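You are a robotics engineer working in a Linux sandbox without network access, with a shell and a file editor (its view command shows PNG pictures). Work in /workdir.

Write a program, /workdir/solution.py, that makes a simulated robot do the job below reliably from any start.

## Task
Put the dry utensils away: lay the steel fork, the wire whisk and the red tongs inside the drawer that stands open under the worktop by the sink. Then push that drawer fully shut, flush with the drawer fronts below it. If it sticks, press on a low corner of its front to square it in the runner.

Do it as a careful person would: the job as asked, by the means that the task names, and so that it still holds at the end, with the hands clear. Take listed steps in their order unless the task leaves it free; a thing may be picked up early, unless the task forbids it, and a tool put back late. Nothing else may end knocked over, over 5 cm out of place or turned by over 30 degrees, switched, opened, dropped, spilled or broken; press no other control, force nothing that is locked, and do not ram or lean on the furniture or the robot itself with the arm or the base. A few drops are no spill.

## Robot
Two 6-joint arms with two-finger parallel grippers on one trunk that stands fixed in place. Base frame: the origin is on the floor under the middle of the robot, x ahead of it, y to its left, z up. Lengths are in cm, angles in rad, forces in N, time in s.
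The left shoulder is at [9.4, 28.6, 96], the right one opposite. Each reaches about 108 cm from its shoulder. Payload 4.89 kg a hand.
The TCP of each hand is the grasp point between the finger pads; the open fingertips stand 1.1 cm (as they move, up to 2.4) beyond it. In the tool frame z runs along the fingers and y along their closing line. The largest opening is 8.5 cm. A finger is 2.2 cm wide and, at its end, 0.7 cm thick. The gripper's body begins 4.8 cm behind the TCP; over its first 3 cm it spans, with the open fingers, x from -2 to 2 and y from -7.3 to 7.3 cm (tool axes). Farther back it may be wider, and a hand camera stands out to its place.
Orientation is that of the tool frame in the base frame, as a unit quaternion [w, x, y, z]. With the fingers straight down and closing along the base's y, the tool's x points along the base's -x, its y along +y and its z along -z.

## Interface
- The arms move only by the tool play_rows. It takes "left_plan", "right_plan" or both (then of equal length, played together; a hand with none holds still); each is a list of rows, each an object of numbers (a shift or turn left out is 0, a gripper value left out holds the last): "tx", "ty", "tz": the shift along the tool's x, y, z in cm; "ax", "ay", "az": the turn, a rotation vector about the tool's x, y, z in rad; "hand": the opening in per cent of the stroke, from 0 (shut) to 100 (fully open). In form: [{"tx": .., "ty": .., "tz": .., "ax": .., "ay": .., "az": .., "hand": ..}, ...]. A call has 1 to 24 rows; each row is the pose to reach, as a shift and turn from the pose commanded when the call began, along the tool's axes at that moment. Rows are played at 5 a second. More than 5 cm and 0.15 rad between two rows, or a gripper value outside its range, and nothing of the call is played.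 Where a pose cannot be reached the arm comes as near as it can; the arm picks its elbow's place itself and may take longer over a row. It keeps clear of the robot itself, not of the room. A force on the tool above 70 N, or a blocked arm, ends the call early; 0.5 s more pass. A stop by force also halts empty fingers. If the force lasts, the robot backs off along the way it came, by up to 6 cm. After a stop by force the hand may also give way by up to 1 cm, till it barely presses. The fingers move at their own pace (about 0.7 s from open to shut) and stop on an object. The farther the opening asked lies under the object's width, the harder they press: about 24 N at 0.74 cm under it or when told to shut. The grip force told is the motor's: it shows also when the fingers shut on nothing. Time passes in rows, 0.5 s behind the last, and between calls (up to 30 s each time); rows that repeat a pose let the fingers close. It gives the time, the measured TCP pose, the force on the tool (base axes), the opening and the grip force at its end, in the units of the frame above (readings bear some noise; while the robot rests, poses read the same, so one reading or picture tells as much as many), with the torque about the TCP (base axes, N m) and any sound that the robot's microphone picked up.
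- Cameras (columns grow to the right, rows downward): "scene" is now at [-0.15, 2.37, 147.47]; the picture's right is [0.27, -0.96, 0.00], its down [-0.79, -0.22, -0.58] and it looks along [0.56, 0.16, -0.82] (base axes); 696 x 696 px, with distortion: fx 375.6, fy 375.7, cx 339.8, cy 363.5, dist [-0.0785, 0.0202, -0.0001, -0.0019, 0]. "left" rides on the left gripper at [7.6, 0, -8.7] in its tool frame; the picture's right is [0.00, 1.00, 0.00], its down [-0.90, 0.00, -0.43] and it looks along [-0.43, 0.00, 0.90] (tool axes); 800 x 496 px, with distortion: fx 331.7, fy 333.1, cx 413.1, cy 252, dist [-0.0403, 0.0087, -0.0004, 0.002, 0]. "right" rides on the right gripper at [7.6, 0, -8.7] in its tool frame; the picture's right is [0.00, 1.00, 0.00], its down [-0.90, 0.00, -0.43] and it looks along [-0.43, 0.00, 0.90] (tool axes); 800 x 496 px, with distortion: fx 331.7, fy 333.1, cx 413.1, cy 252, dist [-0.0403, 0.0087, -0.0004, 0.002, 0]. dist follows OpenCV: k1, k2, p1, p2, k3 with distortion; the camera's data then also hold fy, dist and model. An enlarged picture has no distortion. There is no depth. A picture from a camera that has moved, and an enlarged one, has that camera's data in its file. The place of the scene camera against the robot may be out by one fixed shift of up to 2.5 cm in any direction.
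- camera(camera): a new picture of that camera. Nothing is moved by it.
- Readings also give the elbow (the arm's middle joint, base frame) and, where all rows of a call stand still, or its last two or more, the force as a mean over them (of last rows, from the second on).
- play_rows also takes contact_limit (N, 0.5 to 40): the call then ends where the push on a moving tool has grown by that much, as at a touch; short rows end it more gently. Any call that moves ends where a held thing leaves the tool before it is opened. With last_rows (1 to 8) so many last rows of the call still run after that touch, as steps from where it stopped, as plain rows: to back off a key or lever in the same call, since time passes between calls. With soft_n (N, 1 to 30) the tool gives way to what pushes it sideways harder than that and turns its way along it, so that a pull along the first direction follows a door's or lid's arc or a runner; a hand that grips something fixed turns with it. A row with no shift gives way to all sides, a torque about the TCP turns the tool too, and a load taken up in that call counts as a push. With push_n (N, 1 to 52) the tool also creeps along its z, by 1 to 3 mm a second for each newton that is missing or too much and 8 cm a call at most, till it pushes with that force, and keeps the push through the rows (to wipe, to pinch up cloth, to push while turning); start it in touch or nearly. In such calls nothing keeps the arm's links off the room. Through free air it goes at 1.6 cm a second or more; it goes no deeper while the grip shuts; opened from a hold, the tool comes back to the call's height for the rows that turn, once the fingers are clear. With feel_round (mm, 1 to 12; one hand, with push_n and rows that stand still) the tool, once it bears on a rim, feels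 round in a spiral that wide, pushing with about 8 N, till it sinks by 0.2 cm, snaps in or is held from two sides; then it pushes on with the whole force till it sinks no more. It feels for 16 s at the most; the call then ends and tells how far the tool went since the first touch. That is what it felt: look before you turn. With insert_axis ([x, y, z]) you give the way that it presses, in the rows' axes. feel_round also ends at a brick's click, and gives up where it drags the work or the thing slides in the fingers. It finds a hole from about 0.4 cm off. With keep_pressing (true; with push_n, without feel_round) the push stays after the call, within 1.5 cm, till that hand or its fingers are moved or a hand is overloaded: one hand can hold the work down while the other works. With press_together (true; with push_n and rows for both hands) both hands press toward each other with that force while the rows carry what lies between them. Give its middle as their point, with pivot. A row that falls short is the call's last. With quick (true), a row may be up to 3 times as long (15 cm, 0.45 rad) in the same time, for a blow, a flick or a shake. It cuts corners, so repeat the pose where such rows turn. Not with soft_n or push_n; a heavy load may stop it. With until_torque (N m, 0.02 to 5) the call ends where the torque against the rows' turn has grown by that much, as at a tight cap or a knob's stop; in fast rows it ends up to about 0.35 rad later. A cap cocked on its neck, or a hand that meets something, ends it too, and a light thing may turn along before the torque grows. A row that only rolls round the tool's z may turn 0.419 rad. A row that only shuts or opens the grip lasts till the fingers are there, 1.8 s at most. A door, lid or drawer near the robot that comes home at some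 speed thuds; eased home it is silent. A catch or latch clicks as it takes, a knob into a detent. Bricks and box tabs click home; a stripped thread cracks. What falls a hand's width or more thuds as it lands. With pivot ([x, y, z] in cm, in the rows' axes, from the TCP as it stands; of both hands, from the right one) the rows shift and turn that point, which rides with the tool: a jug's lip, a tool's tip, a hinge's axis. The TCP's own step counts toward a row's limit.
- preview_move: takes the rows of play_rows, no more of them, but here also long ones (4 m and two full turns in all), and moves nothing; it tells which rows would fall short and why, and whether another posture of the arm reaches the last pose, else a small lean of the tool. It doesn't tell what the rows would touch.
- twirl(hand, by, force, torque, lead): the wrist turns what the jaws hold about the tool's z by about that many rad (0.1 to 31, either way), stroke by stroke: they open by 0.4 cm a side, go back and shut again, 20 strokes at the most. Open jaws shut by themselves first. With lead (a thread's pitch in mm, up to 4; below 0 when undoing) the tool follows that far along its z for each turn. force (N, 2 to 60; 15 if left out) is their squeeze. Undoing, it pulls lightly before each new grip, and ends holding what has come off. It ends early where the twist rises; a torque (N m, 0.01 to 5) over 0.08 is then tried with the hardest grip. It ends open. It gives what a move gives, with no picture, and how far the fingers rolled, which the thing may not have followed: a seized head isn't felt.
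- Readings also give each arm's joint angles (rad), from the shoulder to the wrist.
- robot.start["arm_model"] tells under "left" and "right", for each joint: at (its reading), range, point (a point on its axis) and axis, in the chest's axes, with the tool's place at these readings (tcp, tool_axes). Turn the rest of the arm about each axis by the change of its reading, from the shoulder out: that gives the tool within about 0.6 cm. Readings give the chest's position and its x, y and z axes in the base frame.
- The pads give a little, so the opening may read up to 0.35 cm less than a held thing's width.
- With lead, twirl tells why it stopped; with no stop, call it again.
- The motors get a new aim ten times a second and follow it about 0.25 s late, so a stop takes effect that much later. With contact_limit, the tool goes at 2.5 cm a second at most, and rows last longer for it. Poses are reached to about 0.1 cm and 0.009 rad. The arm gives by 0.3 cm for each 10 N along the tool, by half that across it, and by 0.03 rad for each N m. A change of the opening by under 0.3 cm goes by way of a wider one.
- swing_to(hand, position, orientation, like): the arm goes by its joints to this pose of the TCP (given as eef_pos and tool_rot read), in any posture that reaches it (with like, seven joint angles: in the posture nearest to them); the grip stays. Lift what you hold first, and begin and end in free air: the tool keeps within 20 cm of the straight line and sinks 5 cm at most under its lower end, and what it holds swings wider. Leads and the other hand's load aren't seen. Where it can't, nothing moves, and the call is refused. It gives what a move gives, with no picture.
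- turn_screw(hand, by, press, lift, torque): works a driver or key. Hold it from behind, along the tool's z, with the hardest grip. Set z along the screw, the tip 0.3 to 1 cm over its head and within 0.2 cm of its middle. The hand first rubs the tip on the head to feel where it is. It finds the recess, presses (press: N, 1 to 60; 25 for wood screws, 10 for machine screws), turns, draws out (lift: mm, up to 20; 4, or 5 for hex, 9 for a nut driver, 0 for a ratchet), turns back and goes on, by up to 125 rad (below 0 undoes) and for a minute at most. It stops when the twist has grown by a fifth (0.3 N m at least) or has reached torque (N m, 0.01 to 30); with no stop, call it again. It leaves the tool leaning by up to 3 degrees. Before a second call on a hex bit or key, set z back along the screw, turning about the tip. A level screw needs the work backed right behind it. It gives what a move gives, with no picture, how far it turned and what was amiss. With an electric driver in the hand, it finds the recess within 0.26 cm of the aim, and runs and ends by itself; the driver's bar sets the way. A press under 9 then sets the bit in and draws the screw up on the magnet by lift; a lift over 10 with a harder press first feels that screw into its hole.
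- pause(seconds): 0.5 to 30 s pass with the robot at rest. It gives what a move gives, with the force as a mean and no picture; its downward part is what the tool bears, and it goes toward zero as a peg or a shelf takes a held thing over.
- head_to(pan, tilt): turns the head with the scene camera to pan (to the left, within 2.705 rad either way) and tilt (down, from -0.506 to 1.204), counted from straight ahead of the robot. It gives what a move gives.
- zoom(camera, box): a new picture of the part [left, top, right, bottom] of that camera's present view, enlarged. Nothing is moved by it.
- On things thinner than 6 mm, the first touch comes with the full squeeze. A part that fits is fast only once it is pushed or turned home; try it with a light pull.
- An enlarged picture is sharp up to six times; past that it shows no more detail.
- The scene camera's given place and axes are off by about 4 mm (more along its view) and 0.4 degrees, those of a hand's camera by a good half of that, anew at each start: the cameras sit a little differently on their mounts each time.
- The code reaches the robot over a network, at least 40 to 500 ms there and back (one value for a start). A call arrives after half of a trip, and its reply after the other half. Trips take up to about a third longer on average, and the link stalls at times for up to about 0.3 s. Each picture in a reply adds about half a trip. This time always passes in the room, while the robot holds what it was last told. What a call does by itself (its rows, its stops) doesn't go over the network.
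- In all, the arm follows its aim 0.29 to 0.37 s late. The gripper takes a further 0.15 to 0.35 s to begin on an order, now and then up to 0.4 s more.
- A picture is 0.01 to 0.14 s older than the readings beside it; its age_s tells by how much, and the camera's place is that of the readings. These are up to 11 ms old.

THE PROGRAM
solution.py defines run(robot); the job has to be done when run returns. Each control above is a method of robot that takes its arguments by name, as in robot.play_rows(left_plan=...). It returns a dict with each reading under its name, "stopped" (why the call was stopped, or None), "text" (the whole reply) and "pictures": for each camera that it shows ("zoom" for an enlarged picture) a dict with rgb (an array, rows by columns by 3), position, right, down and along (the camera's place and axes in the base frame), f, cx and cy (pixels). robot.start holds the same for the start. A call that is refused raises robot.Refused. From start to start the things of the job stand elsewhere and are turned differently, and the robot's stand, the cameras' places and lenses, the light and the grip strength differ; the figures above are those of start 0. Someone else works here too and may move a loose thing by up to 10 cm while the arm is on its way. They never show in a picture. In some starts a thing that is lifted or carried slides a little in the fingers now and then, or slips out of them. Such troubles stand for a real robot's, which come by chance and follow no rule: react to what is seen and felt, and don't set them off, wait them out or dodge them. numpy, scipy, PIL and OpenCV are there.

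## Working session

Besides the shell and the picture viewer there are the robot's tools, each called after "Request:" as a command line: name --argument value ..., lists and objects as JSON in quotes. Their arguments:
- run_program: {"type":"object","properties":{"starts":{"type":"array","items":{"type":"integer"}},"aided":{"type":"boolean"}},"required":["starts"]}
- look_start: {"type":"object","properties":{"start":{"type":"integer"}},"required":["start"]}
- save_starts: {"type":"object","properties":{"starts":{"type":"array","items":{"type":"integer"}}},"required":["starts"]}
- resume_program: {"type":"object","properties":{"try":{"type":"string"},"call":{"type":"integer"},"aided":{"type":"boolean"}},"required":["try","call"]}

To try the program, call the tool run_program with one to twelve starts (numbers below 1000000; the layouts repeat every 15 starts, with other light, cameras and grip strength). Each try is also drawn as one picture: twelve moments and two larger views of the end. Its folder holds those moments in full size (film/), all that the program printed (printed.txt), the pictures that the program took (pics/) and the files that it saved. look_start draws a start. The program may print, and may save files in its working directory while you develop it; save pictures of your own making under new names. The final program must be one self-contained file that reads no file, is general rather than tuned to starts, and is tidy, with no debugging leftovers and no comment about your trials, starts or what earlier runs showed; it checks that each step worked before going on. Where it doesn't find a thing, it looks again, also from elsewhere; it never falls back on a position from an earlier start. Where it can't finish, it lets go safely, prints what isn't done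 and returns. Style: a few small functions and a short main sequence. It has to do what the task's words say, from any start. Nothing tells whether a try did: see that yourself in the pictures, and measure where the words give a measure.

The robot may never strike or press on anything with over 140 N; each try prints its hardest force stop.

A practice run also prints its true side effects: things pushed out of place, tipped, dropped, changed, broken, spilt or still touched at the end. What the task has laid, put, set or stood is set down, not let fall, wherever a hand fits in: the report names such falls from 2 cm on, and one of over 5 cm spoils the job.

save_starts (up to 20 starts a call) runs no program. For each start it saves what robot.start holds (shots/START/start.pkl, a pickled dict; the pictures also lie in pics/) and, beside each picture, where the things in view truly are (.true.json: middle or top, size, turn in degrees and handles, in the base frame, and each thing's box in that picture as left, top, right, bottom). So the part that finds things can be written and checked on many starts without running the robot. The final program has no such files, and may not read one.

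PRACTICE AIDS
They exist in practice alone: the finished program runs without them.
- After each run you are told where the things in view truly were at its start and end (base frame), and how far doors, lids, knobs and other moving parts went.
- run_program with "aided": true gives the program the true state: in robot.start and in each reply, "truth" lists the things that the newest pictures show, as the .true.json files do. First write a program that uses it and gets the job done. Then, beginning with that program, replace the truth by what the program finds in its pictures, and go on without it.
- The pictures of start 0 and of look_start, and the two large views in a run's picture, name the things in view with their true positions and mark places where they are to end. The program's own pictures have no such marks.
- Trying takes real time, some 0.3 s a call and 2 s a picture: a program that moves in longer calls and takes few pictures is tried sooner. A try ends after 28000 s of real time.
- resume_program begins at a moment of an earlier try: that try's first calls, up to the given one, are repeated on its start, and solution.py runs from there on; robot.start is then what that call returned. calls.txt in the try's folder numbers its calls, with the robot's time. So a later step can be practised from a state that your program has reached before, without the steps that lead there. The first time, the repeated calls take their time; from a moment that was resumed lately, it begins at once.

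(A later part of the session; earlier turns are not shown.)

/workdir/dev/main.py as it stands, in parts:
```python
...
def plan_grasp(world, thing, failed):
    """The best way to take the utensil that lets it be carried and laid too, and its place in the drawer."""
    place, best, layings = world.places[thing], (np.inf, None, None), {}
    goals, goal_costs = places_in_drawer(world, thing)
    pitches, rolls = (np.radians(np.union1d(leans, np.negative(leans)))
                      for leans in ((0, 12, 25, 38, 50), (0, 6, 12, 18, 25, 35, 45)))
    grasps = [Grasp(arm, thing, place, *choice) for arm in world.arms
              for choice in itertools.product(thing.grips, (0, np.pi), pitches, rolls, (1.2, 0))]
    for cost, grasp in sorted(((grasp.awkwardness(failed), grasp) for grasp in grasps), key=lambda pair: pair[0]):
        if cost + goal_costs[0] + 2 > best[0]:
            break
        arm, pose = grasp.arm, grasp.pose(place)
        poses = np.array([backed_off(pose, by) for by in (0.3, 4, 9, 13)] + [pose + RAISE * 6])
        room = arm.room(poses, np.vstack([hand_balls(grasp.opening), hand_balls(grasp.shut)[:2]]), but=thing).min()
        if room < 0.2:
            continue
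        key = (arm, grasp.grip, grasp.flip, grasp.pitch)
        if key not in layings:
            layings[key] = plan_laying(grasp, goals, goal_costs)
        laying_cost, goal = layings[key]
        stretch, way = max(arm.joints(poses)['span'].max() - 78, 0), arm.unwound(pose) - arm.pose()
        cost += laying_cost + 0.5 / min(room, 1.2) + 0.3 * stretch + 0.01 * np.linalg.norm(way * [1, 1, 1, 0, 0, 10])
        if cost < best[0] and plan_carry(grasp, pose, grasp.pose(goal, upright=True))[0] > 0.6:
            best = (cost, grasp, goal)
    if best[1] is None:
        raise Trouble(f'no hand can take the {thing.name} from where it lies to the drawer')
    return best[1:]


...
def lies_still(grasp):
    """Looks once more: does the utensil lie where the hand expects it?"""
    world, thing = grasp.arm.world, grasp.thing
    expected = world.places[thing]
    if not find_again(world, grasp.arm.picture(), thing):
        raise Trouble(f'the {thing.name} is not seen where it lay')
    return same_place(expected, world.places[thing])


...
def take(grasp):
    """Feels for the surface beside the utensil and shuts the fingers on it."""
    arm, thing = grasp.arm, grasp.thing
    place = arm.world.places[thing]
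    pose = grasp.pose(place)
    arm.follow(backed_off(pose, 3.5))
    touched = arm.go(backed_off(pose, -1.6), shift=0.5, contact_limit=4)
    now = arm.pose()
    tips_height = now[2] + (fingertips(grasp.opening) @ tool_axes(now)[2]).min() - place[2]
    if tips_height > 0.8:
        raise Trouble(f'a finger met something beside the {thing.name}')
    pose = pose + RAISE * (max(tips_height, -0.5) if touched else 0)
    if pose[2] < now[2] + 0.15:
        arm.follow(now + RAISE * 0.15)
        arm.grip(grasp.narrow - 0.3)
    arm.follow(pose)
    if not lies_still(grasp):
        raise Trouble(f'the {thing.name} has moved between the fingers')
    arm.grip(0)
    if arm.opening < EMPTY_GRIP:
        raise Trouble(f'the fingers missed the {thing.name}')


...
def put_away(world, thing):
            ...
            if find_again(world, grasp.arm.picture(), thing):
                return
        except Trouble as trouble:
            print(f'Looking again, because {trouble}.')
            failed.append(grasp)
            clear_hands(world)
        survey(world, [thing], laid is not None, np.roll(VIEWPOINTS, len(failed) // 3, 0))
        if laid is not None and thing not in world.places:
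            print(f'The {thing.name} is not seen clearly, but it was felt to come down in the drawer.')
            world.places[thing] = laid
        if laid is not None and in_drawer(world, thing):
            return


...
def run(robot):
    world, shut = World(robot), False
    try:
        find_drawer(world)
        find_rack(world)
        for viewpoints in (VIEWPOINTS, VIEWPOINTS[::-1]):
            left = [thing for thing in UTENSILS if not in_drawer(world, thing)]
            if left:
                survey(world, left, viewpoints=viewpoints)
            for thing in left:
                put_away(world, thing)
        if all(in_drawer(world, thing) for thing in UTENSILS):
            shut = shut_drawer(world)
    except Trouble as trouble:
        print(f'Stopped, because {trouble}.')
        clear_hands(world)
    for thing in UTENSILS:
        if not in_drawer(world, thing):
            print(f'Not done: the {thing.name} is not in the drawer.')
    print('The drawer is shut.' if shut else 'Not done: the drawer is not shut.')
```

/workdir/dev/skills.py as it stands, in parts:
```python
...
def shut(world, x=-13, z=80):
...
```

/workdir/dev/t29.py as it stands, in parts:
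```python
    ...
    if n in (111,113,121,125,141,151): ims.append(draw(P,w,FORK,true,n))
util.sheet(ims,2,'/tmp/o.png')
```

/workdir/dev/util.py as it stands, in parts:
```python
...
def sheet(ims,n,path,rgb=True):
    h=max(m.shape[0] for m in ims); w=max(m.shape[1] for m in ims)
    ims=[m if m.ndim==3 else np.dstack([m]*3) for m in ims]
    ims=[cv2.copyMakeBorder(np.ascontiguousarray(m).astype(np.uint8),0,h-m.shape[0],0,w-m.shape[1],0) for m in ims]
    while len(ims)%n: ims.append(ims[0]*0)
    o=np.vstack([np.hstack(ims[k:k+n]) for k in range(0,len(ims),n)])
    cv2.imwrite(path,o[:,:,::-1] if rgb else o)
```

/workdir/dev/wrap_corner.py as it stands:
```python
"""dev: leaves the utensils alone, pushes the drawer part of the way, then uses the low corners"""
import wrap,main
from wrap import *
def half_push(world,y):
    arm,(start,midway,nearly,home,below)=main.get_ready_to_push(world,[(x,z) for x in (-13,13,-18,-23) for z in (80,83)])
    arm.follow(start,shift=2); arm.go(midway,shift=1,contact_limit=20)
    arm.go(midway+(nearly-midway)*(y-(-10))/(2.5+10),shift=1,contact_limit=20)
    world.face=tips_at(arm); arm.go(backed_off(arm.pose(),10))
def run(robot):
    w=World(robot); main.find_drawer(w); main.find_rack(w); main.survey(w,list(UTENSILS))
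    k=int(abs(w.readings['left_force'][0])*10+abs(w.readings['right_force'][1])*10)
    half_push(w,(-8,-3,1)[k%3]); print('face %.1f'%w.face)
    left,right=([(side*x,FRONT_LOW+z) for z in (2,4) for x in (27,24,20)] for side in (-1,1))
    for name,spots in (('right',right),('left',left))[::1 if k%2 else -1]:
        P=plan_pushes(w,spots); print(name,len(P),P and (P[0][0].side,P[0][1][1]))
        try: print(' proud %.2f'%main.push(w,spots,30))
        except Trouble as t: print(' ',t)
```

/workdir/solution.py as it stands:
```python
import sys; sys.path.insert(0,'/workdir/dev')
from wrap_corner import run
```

```bash
cd /workdir/dev; export OMP_NUM_THREADS=1 OPENBLAS_NUM_THREADS=1; python - <<'E'
s=open('main.py').read()
for old,new in [
 ("f'the {thing.name} is not seen where it lay'","f'the {thing.name} could not be seen at the same place again'"),
 ("f'the {thing.name} has moved between the fingers'","f'the {thing.name} moved between the fingers'"),
 ("f'no hand can take the {thing.name} from where it lies to the drawer'","f'no hand can take the {thing.name} from there to the drawer'"),
 ("f'The {thing.name} is not seen clearly, but it was felt to come down in the drawer.'","f'The {thing.name} could not be seen clearly, but came down in the drawer by feel.'"),
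 ("f'Not done: the {thing.name} is not in the drawer.'","f'Not done: laying the {thing.name} in the drawer.'"),
 ("'Not done: the drawer is not shut.'","'Not done: shutting the drawer.'"),
]:
    assert old in s,old; s=s.replace(old,new)
open('main.py','w').write(s)
E
diff main_v5.py main.py; awk 'length>120' main.py; python -m pyflakes main.py 2>/dev/null; cp main.py ../solution.py; cp main.py main_v6.py
```

```text
18c18,19
< RACK_X, RACK_Y, RACK_HEIGHT = 21.0, 16.0, 12.5           # the dish rack: half sides, height
---
> RACK_X, RACK_Y, RACK_CORNER = 21.0, 16.0, 2.5            # the dish rack: half sides, radius of its corners
> RACK_FEET, RACK_HEIGHT = 2.0, 12.5
40c41
<     spot: tuple         # where its middle should come to lie in the drawer
---
>     spot: tuple         # the place that is kept for it in the drawer
55c56,57
<                         (9.8, 1.15, 2.0)), (-1.3, 0.7, -3.8, -6.5, 5.8), 2.4, 1.2, 12.0, (-15.5, -12))
---
>                         (9.8, 1.15, 2.0)),
>                (-1.3, 0.7, -3.8, -6.5, 5.8), 2.4, 1.2, 12.0, (-15.5, -12, FLOOR, 2.35))
58c60
<                 (-4, -6, -8, -10.5), 2.0, 1.9, 3.0, (8, -14))
---
>                 (-4, -6, -8, -10.5), 2.0, 1.9, 3.0, (8, -15.5, FLOOR, -0.26))
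60c62
<                 (-1, -3, 1, -6, -8.5), 1.3, 1.8, 6.0, (7, -9))
---
>                 (-1, -3, 1, -6, -8.5), 1.3, 1.8, 6.0, (8, -9, FLOOR, 2.88))
408,409c410,412
<             for z in np.linspace(0, RACK_HEIGHT + 0.5, 4) if self.rack is not None else ():
<                 shown &= (abs(into_frame(self.rack, at_height(WORKTOP + z))) > [RACK_X + 0.5, RACK_Y + 0.5, 99]).any(-1)
---
>             for z in np.linspace(RACK_FEET, RACK_HEIGHT, 5) if self.rack is not None else ():
>                 beyond = abs(into_frame(self.rack, at_height(WORKTOP + z))[..., :2]) - [RACK_X, RACK_Y] + RACK_CORNER
>                 shown &= np.linalg.norm(np.maximum(beyond, 0), axis=-1) > RACK_CORNER + 0.1
740,758c743,770
< def plan_laying(grasp):
<     """The cost of the best place in the drawer for laying the utensil down with this grasp, and that place."""
<     arm, thing, world = grasp.arm, grasp.thing, grasp.arm.world
<     places = np.array([[x, y, FLOOR, heading] for x in range(-16, 17, 2) for y in np.arange(-6, world.face + 7, -1.0)
<                        for heading in np.radians(np.arange(0, 360, 45))])
<     poses, open_hand = grasp.pose(places, upright=True), hand_balls(grasp.narrow)
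<     room = np.full(len(places), 3.0)
<     for other, place in world.places.items():
<         if other is not thing:
<             room = np.minimum(room, gap_to_balls(thing.balls(places), other.balls(place)) + 0.5)
<     for height, in_hand in [(5, grasp.load()), (11, grasp.load()), (0, open_hand[2:]), (5, open_hand), (19, open_hand)]:
<         left = room > 0.3
<         if left.any():
<             room[left] = np.minimum(room[left], arm.room(poses[left] + RAISE * height, in_hand, but=thing))
<     turning = abs(arm.unwound(poses)[:, 5] - arm.unwound(grasp.pose(grasp.place))[5])
<     off_spot = np.linalg.norm((places[:, :2] - thing.spot) * [1, 5], axis=1)
<     cost = 0.15 * off_spot + 0.15 * turning + 3 / np.maximum(room, 0.1)
<     cost[room <= 0.3] = np.inf
<     return cost.min(), places[cost.argmin()]
---
> def places_in_drawer(world, thing):
>     """Places where the utensil fits, the best first, and their costs: off its spot, close to or across another."""
>     places = np.array([[x, y, FLOOR, heading] for x in range(-18, 19, 2) for y in np.arange(-6, world.face + 7, -1.0)
>                        for heading in np.radians(np.arange(0, 360, 15))])
>     places = places[gap_to_boxes(thing.balls(places + 5 * RAISE[:4]), world.furniture(with_drawer=True)) > 0.3]
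>     costs = 0.15 * np.linalg.norm((places - thing.spot) * [1, 5, 0, 0], axis=1)
>     for other in (other for other in UTENSILS if other is not thing):
>         weight, place = (1, world.places[other]) if in_drawer(world, other) else (0.3, np.array(other.spot))
>         gaps = gap_to_balls(thing.balls(places), other.balls(place))
>         costs += weight * np.interp(gaps, (-5, -0.3, 0.4, 2), (12, 7, 1, 0))
>     return places[costs.argsort()], np.sort(costs)
> 
> 
> def plan_laying(grasp, places, costs):
>     """The whole cost of the best of these places for laying the utensil down with this grasp, and that place."""
>     arm, thing, open_hand, best = grasp.arm, grasp.thing, hand_balls(grasp.narrow), (np.inf, None)
>     poses, yaw = arm.unwound(grasp.pose(places, upright=True)), arm.unwound(grasp.pose(grasp.place))[5]
>     stages = [(0, open_hand[2:]), (5, grasp.load()), (11, grasp.load()), (5, open_hand), (19, open_hand)]
>     for batch in np.array_split(np.arange(len(places)), 12):
>         if costs[batch[0]] + 1 > best[0]:
>             break
>         batch = batch[arm.room(poses[batch], open_hand, but=thing) > 0.3]
>         room = np.min([arm.room(poses[batch] + RAISE * height, balls, but=thing) for height, balls in stages], 0)
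>         for k, gap in zip(batch[room > 0.3], room[room > 0.3]):
>             cost = costs[k] + 0.15 * abs(poses[k, 5] - yaw) + 3 / min(gap, 3)
>             if cost < best[0]:
>                 best = (cost, places[k])
>     return best
782a795
>     goals, goal_costs = places_in_drawer(world, thing)
788c801
<         if cost + 1.5 > best[0]:
---
>         if cost + goal_costs[0] + 2 > best[0]:
797c810
<             layings[key] = plan_laying(grasp)
---
>             layings[key] = plan_laying(grasp, goals, goal_costs)
804c817
<         raise Trouble(f'no hand can take the {thing.name} from where it lies to the drawer')
---
>         raise Trouble(f'no hand can take the {thing.name} from there to the drawer')
815c828
<         raise Trouble(f'the {thing.name} is not seen where it lay')
---
>         raise Trouble(f'the {thing.name} could not be seen at the same place again')
852c865
<         raise Trouble(f'the {thing.name} has moved between the fingers')
---
>         raise Trouble(f'the {thing.name} moved between the fingers')
865c878
<     if arm.opening < EMPTY_GRIP or arm.pose()[2] > pose[2] + 2:
---
>     if arm.opening < EMPTY_GRIP or arm.pose()[2] > pose[2] + 3:
931c944
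<             print(f'The {thing.name} is not seen clearly, but it was felt to come down in the drawer.')
---
>             print(f'The {thing.name} could not be seen clearly, but came down in the drawer by feel.')
1036,1037c1049,1050
<             print(f'Not done: the {thing.name} is not in the drawer.')
<     print('The drawer is shut.' if shut else 'Not done: the drawer is not shut.')
---
>             print(f'Not done: laying the {thing.name} in the drawer.')
>     print('The drawer is shut.' if shut else 'Not done: shutting the drawer.')
```

Request:
run_program --starts '[1020,1021,1022,1023,1024,1025,1026,1027,1028,1029,1030,1031]'

```text
start 1020: the program ran to its end; ended at 198 s after 91 calls; force stops 0; side effects: none; picture: runs/027_start1020/film.png
truly, at the start (base frame, cm): fork middle [55.6, 54.2, 92.1], turned 126.0 degrees; top sink drawer inside top [59.2, 18.4, 76.8], turned -45.0 degrees; whisk middle [64.2, 22.7, 93.7], turned 173.0 degrees; tongs middle [41.7, 39.7, 92.5], turned -33.0 degrees; top sink drawer middle [54.5, 13.7, 78.7], slid to 30.0 (shut 0.0, open 47.5); dish rack middle [89.8, 37.5, 97.3], turned -45.0 degrees; sponge middle [58.0, 69.3, 92.6]; dish brush middle [74.2, 67.2, 93.0], turned 25.0 degrees; second sink drawer middle [75.7, 35.0, 64.1], slid to 0.0 (shut 0.0, open 47.5)
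truly, at the end (base frame, cm): fork middle [61.5, 40.3, 77.8], turned 90.0 degrees; whisk middle [74.8, 22.5, 79.4], turned -61.0 degrees; tongs middle [77.6, 25.7, 78.2], turned 120.0 degrees; top sink drawer middle [75.7, 35.0, 78.7], slid to -0.0 (shut 0.0, open 47.5); second sink drawer middle [75.7, 35.0, 64.1], slid to -0.0 (shut 0.0, open 47.5)
truly, parts that move: top sink drawer slides from 0 (shut) to 475 (open) mm: 300 at the start, -0 to 300 on the way, -0 at the end; second sink drawer slides from 0 (shut) to 475 (open) mm: 0 at the start, 0 to 0 on the way, -0 at the end; third sink drawer slides from 0 (shut) to 475 (open) mm: 0 at the start, 0 to 0 on the way, 0 at the end
The drawer is shut.

start 1021: the program ran to its end; ended at 212 s after 106 calls; force stops 0; side effects: none; picture: runs/027_start1021/film.png
truly, at the start (base frame, cm): fork middle [72.1, 32.1, 92.1], turned 130.0 degrees; top sink drawer inside top [80.4, -2.8, 76.8], turned -45.0 degrees; whisk middle [88.6, 0.8, 93.7], turned 138.0 degrees; tongs middle [59.0, 25.9, 92.5], turned 123.0 degrees; top sink drawer middle [75.7, -7.5, 78.7], slid to 30.0 (shut 0.0, open 47.5)
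truly, at the end (base frame, cm): fork middle [82.8, 18.2, 77.8], turned 90.0 degrees; top sink drawer middle [96.9, 13.8, 78.7], slid to -0.0 (shut 0.0, open 47.5); second sink drawer middle [96.9, 13.8, 64.1], slid to -0.0 (shut 0.0, open 47.5)
truly, parts that move: top sink drawer slides from 0 (shut) to 475 (open) mm: 300 at the start, -0 to 300 on the way, -0 at the end; second sink drawer slides from 0 (shut) to 475 (open) mm: 0 at the start, 0 to 0 on the way, -0 at the end; third sink drawer slides from 0 (shut) to 475 (open) mm: 0 at the start, 0 to 0 on the way, 0 at the end
The drawer is shut.

start 1022: the program ran to its end; ended at 186 s after 93 calls; force stops 0; side effects: none; picture: runs/027_start1022/film.png
truly, at the start (base frame, cm): fork middle [77.4, 28.1, 92.1], turned -42.0 degrees; top sink drawer inside top [80.4, -2.8, 76.8], turned -45.0 degrees; whisk middle [94.5, -8.9, 93.7], turned -67.0 degrees; tongs middle [67.0, 28.6, 92.5], turned 129.0 degrees; top sink drawer middle [75.7, -7.5, 78.7], slid to 30.0 (shut 0.0, open 47.5); sponge middle [79.2, 48.1, 92.6]
truly, at the end (base frame, cm): fork middle [82.6, 20.0, 77.8], turned -75.0 degrees; whisk middle [96.9, 2.2, 79.2], turned -63.0 degrees; tongs middle [98.5, 5.7, 78.2], turned 120.0 degrees; top sink drawer middle [96.9, 13.8, 78.7], slid to -0.0 (shut 0.0, open 47.5); second sink drawer middle [96.9, 13.8, 64.1], slid to -0.0 (shut 0.0, open 47.5)
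truly, parts that move: top sink drawer slides from 0 (shut) to 475 (open) mm: 300 at the start, 0 to 300 on the way, -0 at the end; second sink drawer slides from 0 (shut) to 475 (open) mm: 0 at the start, 0 to 0 on the way, -0 at the end; third sink drawer slides from 0 (shut) to 475 (open) mm: 0 at the start, 0 to 0 on the way, 0 at the end
The drawer is shut.

start 1023: the program ran to its end; ended at 186 s after 90 calls; force stops 0; side effects: none; picture: runs/027_start1023/film.png
truly, at the start (base frame, cm): fork middle [86.5, -4.9, 92.1], turned 70.0 degrees; top sink drawer inside top [64.9, -28.9, 76.8], turned -90.0 degrees; whisk middle [72.7, -41.7, 93.7], turned -71.0 degrees; tongs middle [76.2, -1.0, 92.5], turned 90.0 degrees; top sink drawer middle [58.3, -28.9, 78.7], slid to 30.0 (shut 0.0, open 47.5)
truly, at the end (base frame, cm): fork middle [81.2, -14.9, 77.8], turned 45.0 degrees; whisk middle [78.2, -37.4, 79.4], turned -106.0 degrees; tongs middle [82.8, -37.9, 78.2], turned 76.0 degrees; top sink drawer middle [88.3, -28.9, 78.7], slid to -0.0 (shut 0.0, open 47.5); second sink drawer middle [88.3, -28.9, 64.1], slid to -0.0 (shut 0.0, open 47.5)
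truly, parts that move: top sink drawer slides from 0 (shut) to 475 (open) mm: 300 at the start, -0 to 300 on the way, -0 at the end; second sink drawer slides from 0 (shut) to 475 (open) mm: 0 at the start, 0 to 0 on the way, -0 at the end; third sink drawer slides from 0 (shut) to 475 (open) mm: 0 at the start, 0 to 0 on the way, 0 at the end
The drawer is shut.

start 1024: the program ran to its end; ended at 184 s after 91 calls; force stops 0; side effects: none; picture: runs/027_start1024/film.png
truly, at the start (base frame, cm): fork middle [60.2, 53.7, 92.1], turned -53.0 degrees; top sink drawer inside top [59.2, 18.4, 76.8], turned -45.0 degrees; whisk middle [69.2, 17.3, 93.7], turned 119.0 degrees; tongs middle [47.6, 37.8, 92.5], turned 104.0 degrees; top sink drawer middle [54.5, 13.7, 78.7], slid to 30.0 (shut 0.0, open 47.5); sponge middle [58.0, 69.3, 92.6]; dish brush middle [74.2, 67.2, 93.0], turned 25.0 degrees; dish rack middle [89.8, 37.5, 97.3], turned -45.0 degrees; washing-up liquid middle [69.3, 83.4, 102.2], turned -45.0 degrees
truly, at the end (base frame, cm): fork middle [61.2, 41.0, 77.8], turned -74.0 degrees; whisk middle [75.0, 22.5, 79.4], turned -61.0 degrees; tongs middle [78.5, 25.1, 78.2], turned 119.0 degrees; top sink drawer middle [75.7, 34.9, 78.7], slid to -0.0 (shut 0.0, open 47.5); second sink drawer middle [75.7, 34.9, 64.1], slid to -0.0 (shut 0.0, open 47.5)
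truly, parts that move: top sink drawer slides from 0 (shut) to 475 (open) mm: 300 at the start, 0 to 300 on the way, -0 at the end; second sink drawer slides from 0 (shut) to 475 (open) mm: 0 at the start, 0 to 0 on the way, -0 at the end; third sink drawer slides from 0 (shut) to 475 (open) mm: 0 at the start, 0 to 0 on the way, 0 at the end
The drawer is shut.

start 1025: the program ran to its end; ended at 281 s after 136 calls; force stops 0; side effects: none; picture: runs/027_start1025/film.png
truly, at the start (base frame, cm): fork middle [81.9, 1.3, 92.1], turned 85.0 degrees; top sink drawer inside top [59.9, -23.9, 76.8], turned -90.0 degrees; whisk middle [63.6, -30.4, 93.7], turned -101.0 degrees; tongs middle [69.0, 10.9, 92.7], turned 82.0 degrees; top sink drawer middle [53.2, -23.9, 78.7], slid to 30.0 (shut 0.0, open 47.5)
truly, at the end (base frame, cm): fork middle [76.6, -10.3, 77.8], turned 45.0 degrees; whisk middle [73.7, -31.7, 79.4], turned -106.0 degrees; tongs middle [78.6, -30.6, 78.2], turned 76.0 degrees; top sink drawer middle [83.2, -23.9, 78.7], slid to -0.0 (shut 0.0, open 47.5); second sink drawer middle [83.2, -23.9, 64.1], slid to -0.0 (shut 0.0, open 47.5)
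truly, parts that move: top sink drawer slides from 0 (shut) to 475 (open) mm: 300 at the start, 0 to 300 on the way, -0 at the end; second sink drawer slides from 0 (shut) to 475 (open) mm: 0 at the start, 0 to 0 on the way, -0 at the end; third sink drawer slides from 0 (shut) to 475 (open) mm: 0 at the start, 0 to 0 on the way, 0 at the end
Looking again, because the fork slipped out.
Looking again, because the whisk slipped out.
The drawer is shut.

start 1026: the program ran to its end; ended at 229 s after 99 calls; force stops 0; side effects: none; picture: runs/027_start1026/film.png
truly, at the start (base frame, cm): fork middle [88.8, 2.2, 92.1], turned 98.0 degrees; top sink drawer inside top [69.9, -23.9, 76.8], turned -90.0 degrees; whisk middle [73.5, -31.6, 93.7], turned -75.0 degrees; tongs middle [74.8, 11.7, 92.7], turned -114.0 degrees; top sink drawer middle [63.2, -23.9, 78.7], slid to 30.0 (shut 0.0, open 47.5)
truly, at the end (base frame, cm): fork middle [87.0, -9.9, 77.8], turned -120.0 degrees; whisk middle [84.0, -31.9, 79.4], turned -106.0 degrees; tongs middle [88.5, -32.7, 78.2], turned 75.0 degrees; top sink drawer middle [93.2, -23.9, 78.7], slid to -0.0 (shut 0.0, open 47.5); second sink drawer middle [93.2, -23.9, 64.1], slid to -0.0 (shut 0.0, open 47.5)
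truly, parts that move: top sink drawer slides from 0 (shut) to 475 (open) mm: 300 at the start, 0 to 300 on the way, -0 at the end; second sink drawer slides from 0 (shut) to 475 (open) mm: 0 at the start, 0 to 0 on the way, -0 at the end; third sink drawer slides from 0 (shut) to 475 (open) mm: 0 at the start, 0 to 0 on the way, 0 at the end
The drawer is shut.

start 1027: the program ran to its end; ended at 192 s after 99 calls; force stops 0; side effects: none; picture: runs/027_start1027/film.png
truly, at the start (base frame, cm): fork middle [67.2, -6.4, 92.1], turned 8.0 degrees; top sink drawer inside top [49.9, -23.9, 76.8], turned -90.0 degrees; whisk middle [55.5, -32.1, 93.7], turned -102.0 degrees; tongs middle [58.5, 12.2, 92.7], turned -93.0 degrees; top sink drawer middle [43.3, -23.9, 78.7], slid to 30.0 (shut 0.0, open 47.5)
truly, at the end (base frame, cm): fork middle [67.0, -10.2, 77.8], turned 46.0 degrees; whisk middle [64.3, -31.8, 79.4], turned -106.0 degrees; tongs middle [70.0, -30.3, 78.2], turned 75.0 degrees; top sink drawer middle [73.3, -23.9, 78.7], slid to -0.0 (shut 0.0, open 47.5)
truly, parts that move: top sink drawer slides from 0 (shut) to 475 (open) mm: 300 at the start, 0 to 300 on the way, -0 at the end; second sink drawer slides from 0 (shut) to 475 (open) mm: 0 at the start, 0 to 0 on the way, -0 at the end; third sink drawer slides from 0 (shut) to 475 (open) mm: 0 at the start, 0 to 0 on the way, 0 at the end; right sink cupboard door turns from 0 (shut) to 94 (open) degrees: 0 at the start, 0 to 0 on the way, 0 at the end
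The drawer is shut.

start 1028: the program ran to its end; ended at 219 s after 100 calls; force stops 0; side effects: none; picture: runs/027_start1028/film.png
truly, at the start (base frame, cm): fork middle [82.0, 3.0, 92.1], turned -90.0 degrees; top sink drawer inside top [59.9, -23.9, 76.8], turned -90.0 degrees; whisk middle [73.1, -35.4, 93.7], turned -94.0 degrees; tongs middle [73.7, 4.4, 92.5], turned 94.0 degrees; top sink drawer middle [53.3, -23.9, 78.7], slid to 30.0 (shut 0.0, open 47.5)
truly, at the end (base frame, cm): whisk middle [75.0, -32.0, 79.2], turned -108.0 degrees; tongs middle [78.6, -30.7, 78.2], turned 75.0 degrees; top sink drawer middle [83.3, -23.9, 78.7], slid to -0.0 (shut 0.0, open 47.5); second sink drawer middle [83.3, -23.9, 64.1], slid to -0.0 (shut 0.0, open 47.5)
truly, parts that move: top sink drawer slides from 0 (shut) to 475 (open) mm: 300 at the start, -0 to 300 on the way, -0 at the end; second sink drawer slides from 0 (shut) to 475 (open) mm: 0 at the start, 0 to 0 on the way, -0 at the end
The drawer is shut.

start 1029: the program ran to its end; ended at 191 s after 96 calls; force stops 0; side effects: none; picture: runs/027_start1029/film.png
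truly, at the start (base frame, cm): fork middle [71.1, 35.1, 92.1], turned 128.0 degrees; top sink drawer inside top [80.4, -2.8, 76.8], turned -45.0 degrees; whisk middle [87.1, -5.8, 93.7], turned -55.0 degrees; tongs middle [65.8, 23.9, 92.5], turned 159.0 degrees; top sink drawer middle [75.7, -7.5, 78.7], slid to 30.0 (shut 0.0, open 47.5)
truly, at the end (base frame, cm): fork middle [82.5, 18.8, 77.8], turned 90.0 degrees; whisk middle [96.0, 0.8, 79.4], turned -61.0 degrees; tongs middle [98.4, 5.6, 78.2], turned 121.0 degrees; top sink drawer middle [96.9, 13.8, 78.7], slid to -0.0 (shut 0.0, open 47.5); second sink drawer middle [96.9, 13.8, 64.1], slid to -0.0 (shut 0.0, open 47.5)
truly, parts that move: top sink drawer slides from 0 (shut) to 475 (open) mm: 300 at the start, -0 to 300 on the way, -0 at the end; second sink drawer slides from 0 (shut) to 475 (open) mm: 0 at the start, 0 to 0 on the way, -0 at the end; third sink drawer slides from 0 (shut) to 475 (open) mm: 0 at the start, 0 to 0 on the way, 0 at the end
The drawer is shut.

start 1030: the program ran to its end; ended at 199 s after 94 calls; force stops 0; side effects: none; picture: runs/027_start1030/film.png
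truly, at the start (base frame, cm): fork middle [76.4, 29.8, 92.1], turned 135.0 degrees; top sink drawer inside top [80.4, -2.8, 76.8], turned -45.0 degrees; whisk middle [84.4, -3.5, 93.7], turned 139.0 degrees; tongs middle [75.9, 23.1, 92.5], turned -44.0 degrees; top sink drawer middle [75.7, -7.5, 78.7], slid to 30.0 (shut 0.0, open 47.5)
truly, at the end (base frame, cm): fork middle [82.8, 18.3, 77.8], turned 90.0 degrees; whisk middle [96.4, 1.3, 79.4], turned -61.0 degrees; tongs middle [101.5, 6.2, 78.2], turned -45.0 degrees; top sink drawer middle [96.9, 13.8, 78.7], slid to -0.0 (shut 0.0, open 47.5); second sink drawer middle [96.9, 13.8, 64.1], slid to -0.0 (shut 0.0, open 47.5)
truly, parts that move: top sink drawer slides from 0 (shut) to 475 (open) mm: 300 at the start, 0 to 300 on the way, -0 at the end; second sink drawer slides from 0 (shut) to 475 (open) mm: 0 at the start, 0 to 0 on the way, -0 at the end; third sink drawer slides from 0 (shut) to 475 (open) mm: 0 at the start, 0 to 0 on the way, 0 at the end
The drawer is shut.

start 1031: the program ran to its end; ended at 184 s after 91 calls; force stops 0; side effects: none; picture: runs/027_start1031/film.png
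truly, at the start (base frame, cm): fork middle [51.9, 48.1, 92.1], turned -56.0 degrees; top sink drawer inside top [59.2, 11.3, 76.8], turned -45.0 degrees; whisk middle [68.9, 12.7, 93.7], turned -66.0 degrees; tongs middle [46.4, 31.6, 92.3], turned -13.0 degrees; top sink drawer middle [54.5, 6.6, 78.7], slid to 30.0 (shut 0.0, open 47.5); sponge middle [58.0, 62.2, 92.6]
truly, at the end (base frame, cm): fork middle [60.9, 33.7, 77.8], turned -74.0 degrees; whisk middle [74.8, 15.6, 79.4], turned -60.0 degrees; tongs middle [78.6, 18.2, 78.2], turned 121.0 degrees; top sink drawer middle [75.7, 27.9, 78.7], slid to -0.0 (shut 0.0, open 47.5); second sink drawer middle [75.7, 27.9, 64.1], slid to -0.0 (shut 0.0, open 47.5)
truly, parts that move: top sink drawer slides from 0 (shut) to 475 (open) mm: 300 at the start, -0 to 300 on the way, -0 at the end; second sink drawer slides from 0 (shut) to 475 (open) mm: 0 at the start, 0 to 0 on the way, -0 at the end; third sink drawer slides from 0 (shut) to 475 (open) mm: 0 at the start, 0 to 0 on the way, 0 at the end
The drawer is shut.
```

```bash
cd /workdir/dev; cat > chk.py <<'E'
import sys,glob,cv2,util
ims=[]
for run in sys.argv[1:]:
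    fs=sorted(glob.glob(f'/workdir/runs/{run}/film/*.png'))[-2:]
    ps=[f for f in sorted(glob.glob(f'/workdir/runs/{run}/pics/*.png')) if 'left' in f or 'right' in f or 'zoom' in f][-1:]
    for f in ps+fs:
        im=cv2.imread(f)[...,::-1].copy(); s=500/im.shape[0]; im=cv2.resize(im,None,fx=s,fy=s)
        im=cv2.copyMakeBorder(im,0,0,0,max(0,810-im.shape[1]),0)[:, :810] if f in ps else im
        cv2.putText(im,run+' '+f.split('/')[-1],(5,20),0,.6,(255,0,255),2); ims.append(im)
import numpy as np
rows=[np.hstack(ims[k:k+3]) for k in range(0,len(ims),3)]
cv2.imwrite('/tmp/o.png',np.vstack(rows)[...,::-1])
E
python chk.py 027_start1021 027_start1028
```

```text
(no output)
```

View /tmp/o.png

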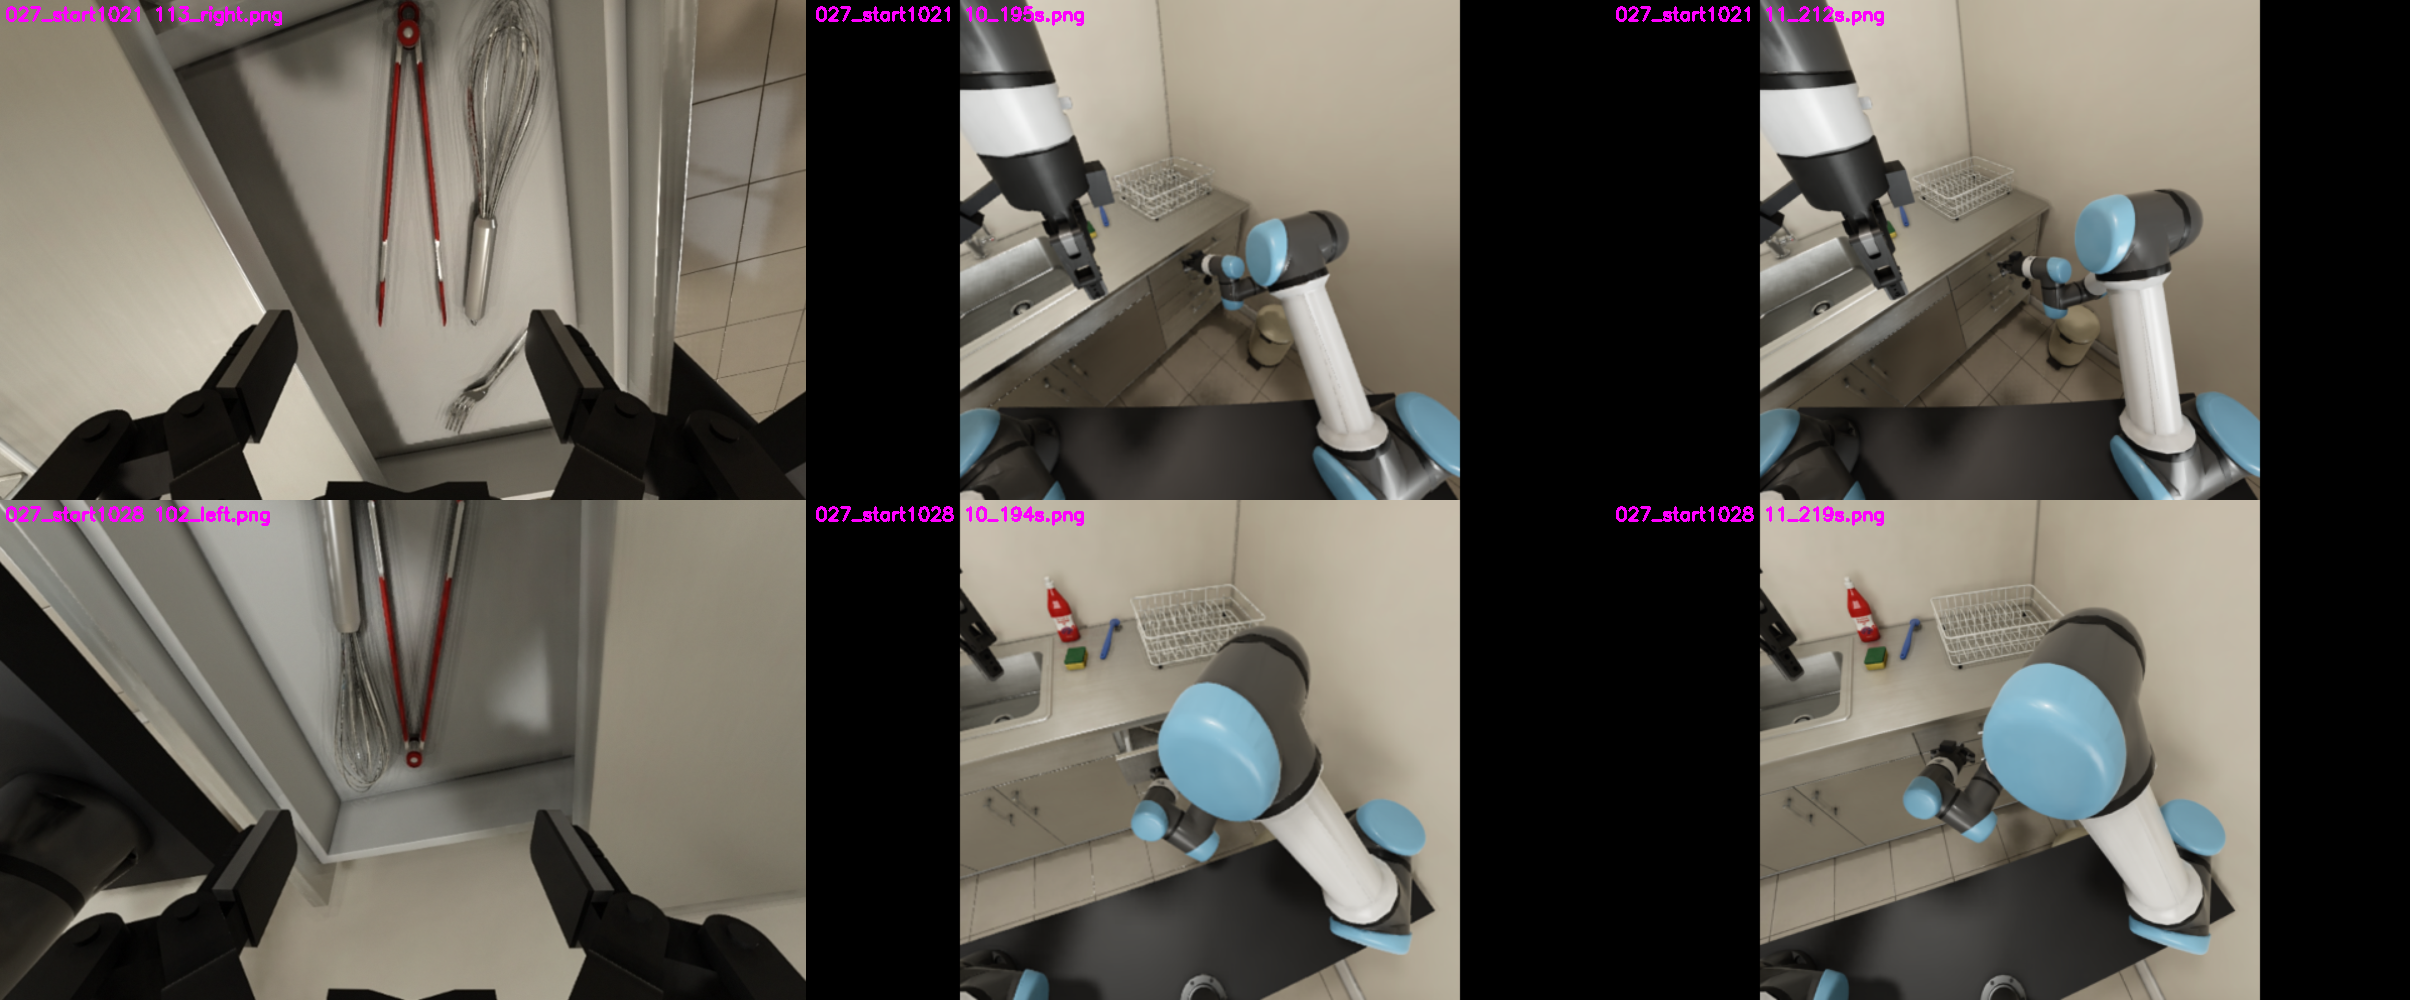

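```bash
cd /workdir/dev; ls ../runs/027_start1028/pics/*.png | xargs -n1 basename | tr '\n' ' '; ls ../runs/027_start1028/film; python - <<'E'
import glob,cv2,util
fs=sorted(glob.glob('/workdir/runs/027_start1028/film/*.png'))[7:10]
ps=[f for f in sorted(glob.glob('/workdir/runs/027_start1028/pics/*.png')) if ('left' in f or 'right' in f) and '000' not in f]
ims=[cv2.imread(f)[...,::-1].copy() for f in [ps[3],ps[7],fs[-2],fs[-1]]]
util.sheet(ims,2,'/tmp/o.png')
E
```

```text
000_left.png 000_right.png 000_scene.png 003_scene.png 006_zoom.png 009_zoom.png 011_zoom.png 014_zoom.png 016_zoom.png 019_zoom.png 023_left.png 026_left.png 031_left.png 046_left.png 050_right.png 054_right.png 061_right.png 076_right.png 080_left.png 084_left.png 088_left.png 102_left.png 00_0s.png
01_19s.png
02_34s.png
03_53s.png
04_66s.png
05_88s.png
06_101s.png
07_124s.png
08_141s.png
09_174s.png
10_194s.png
11_219s.png
```

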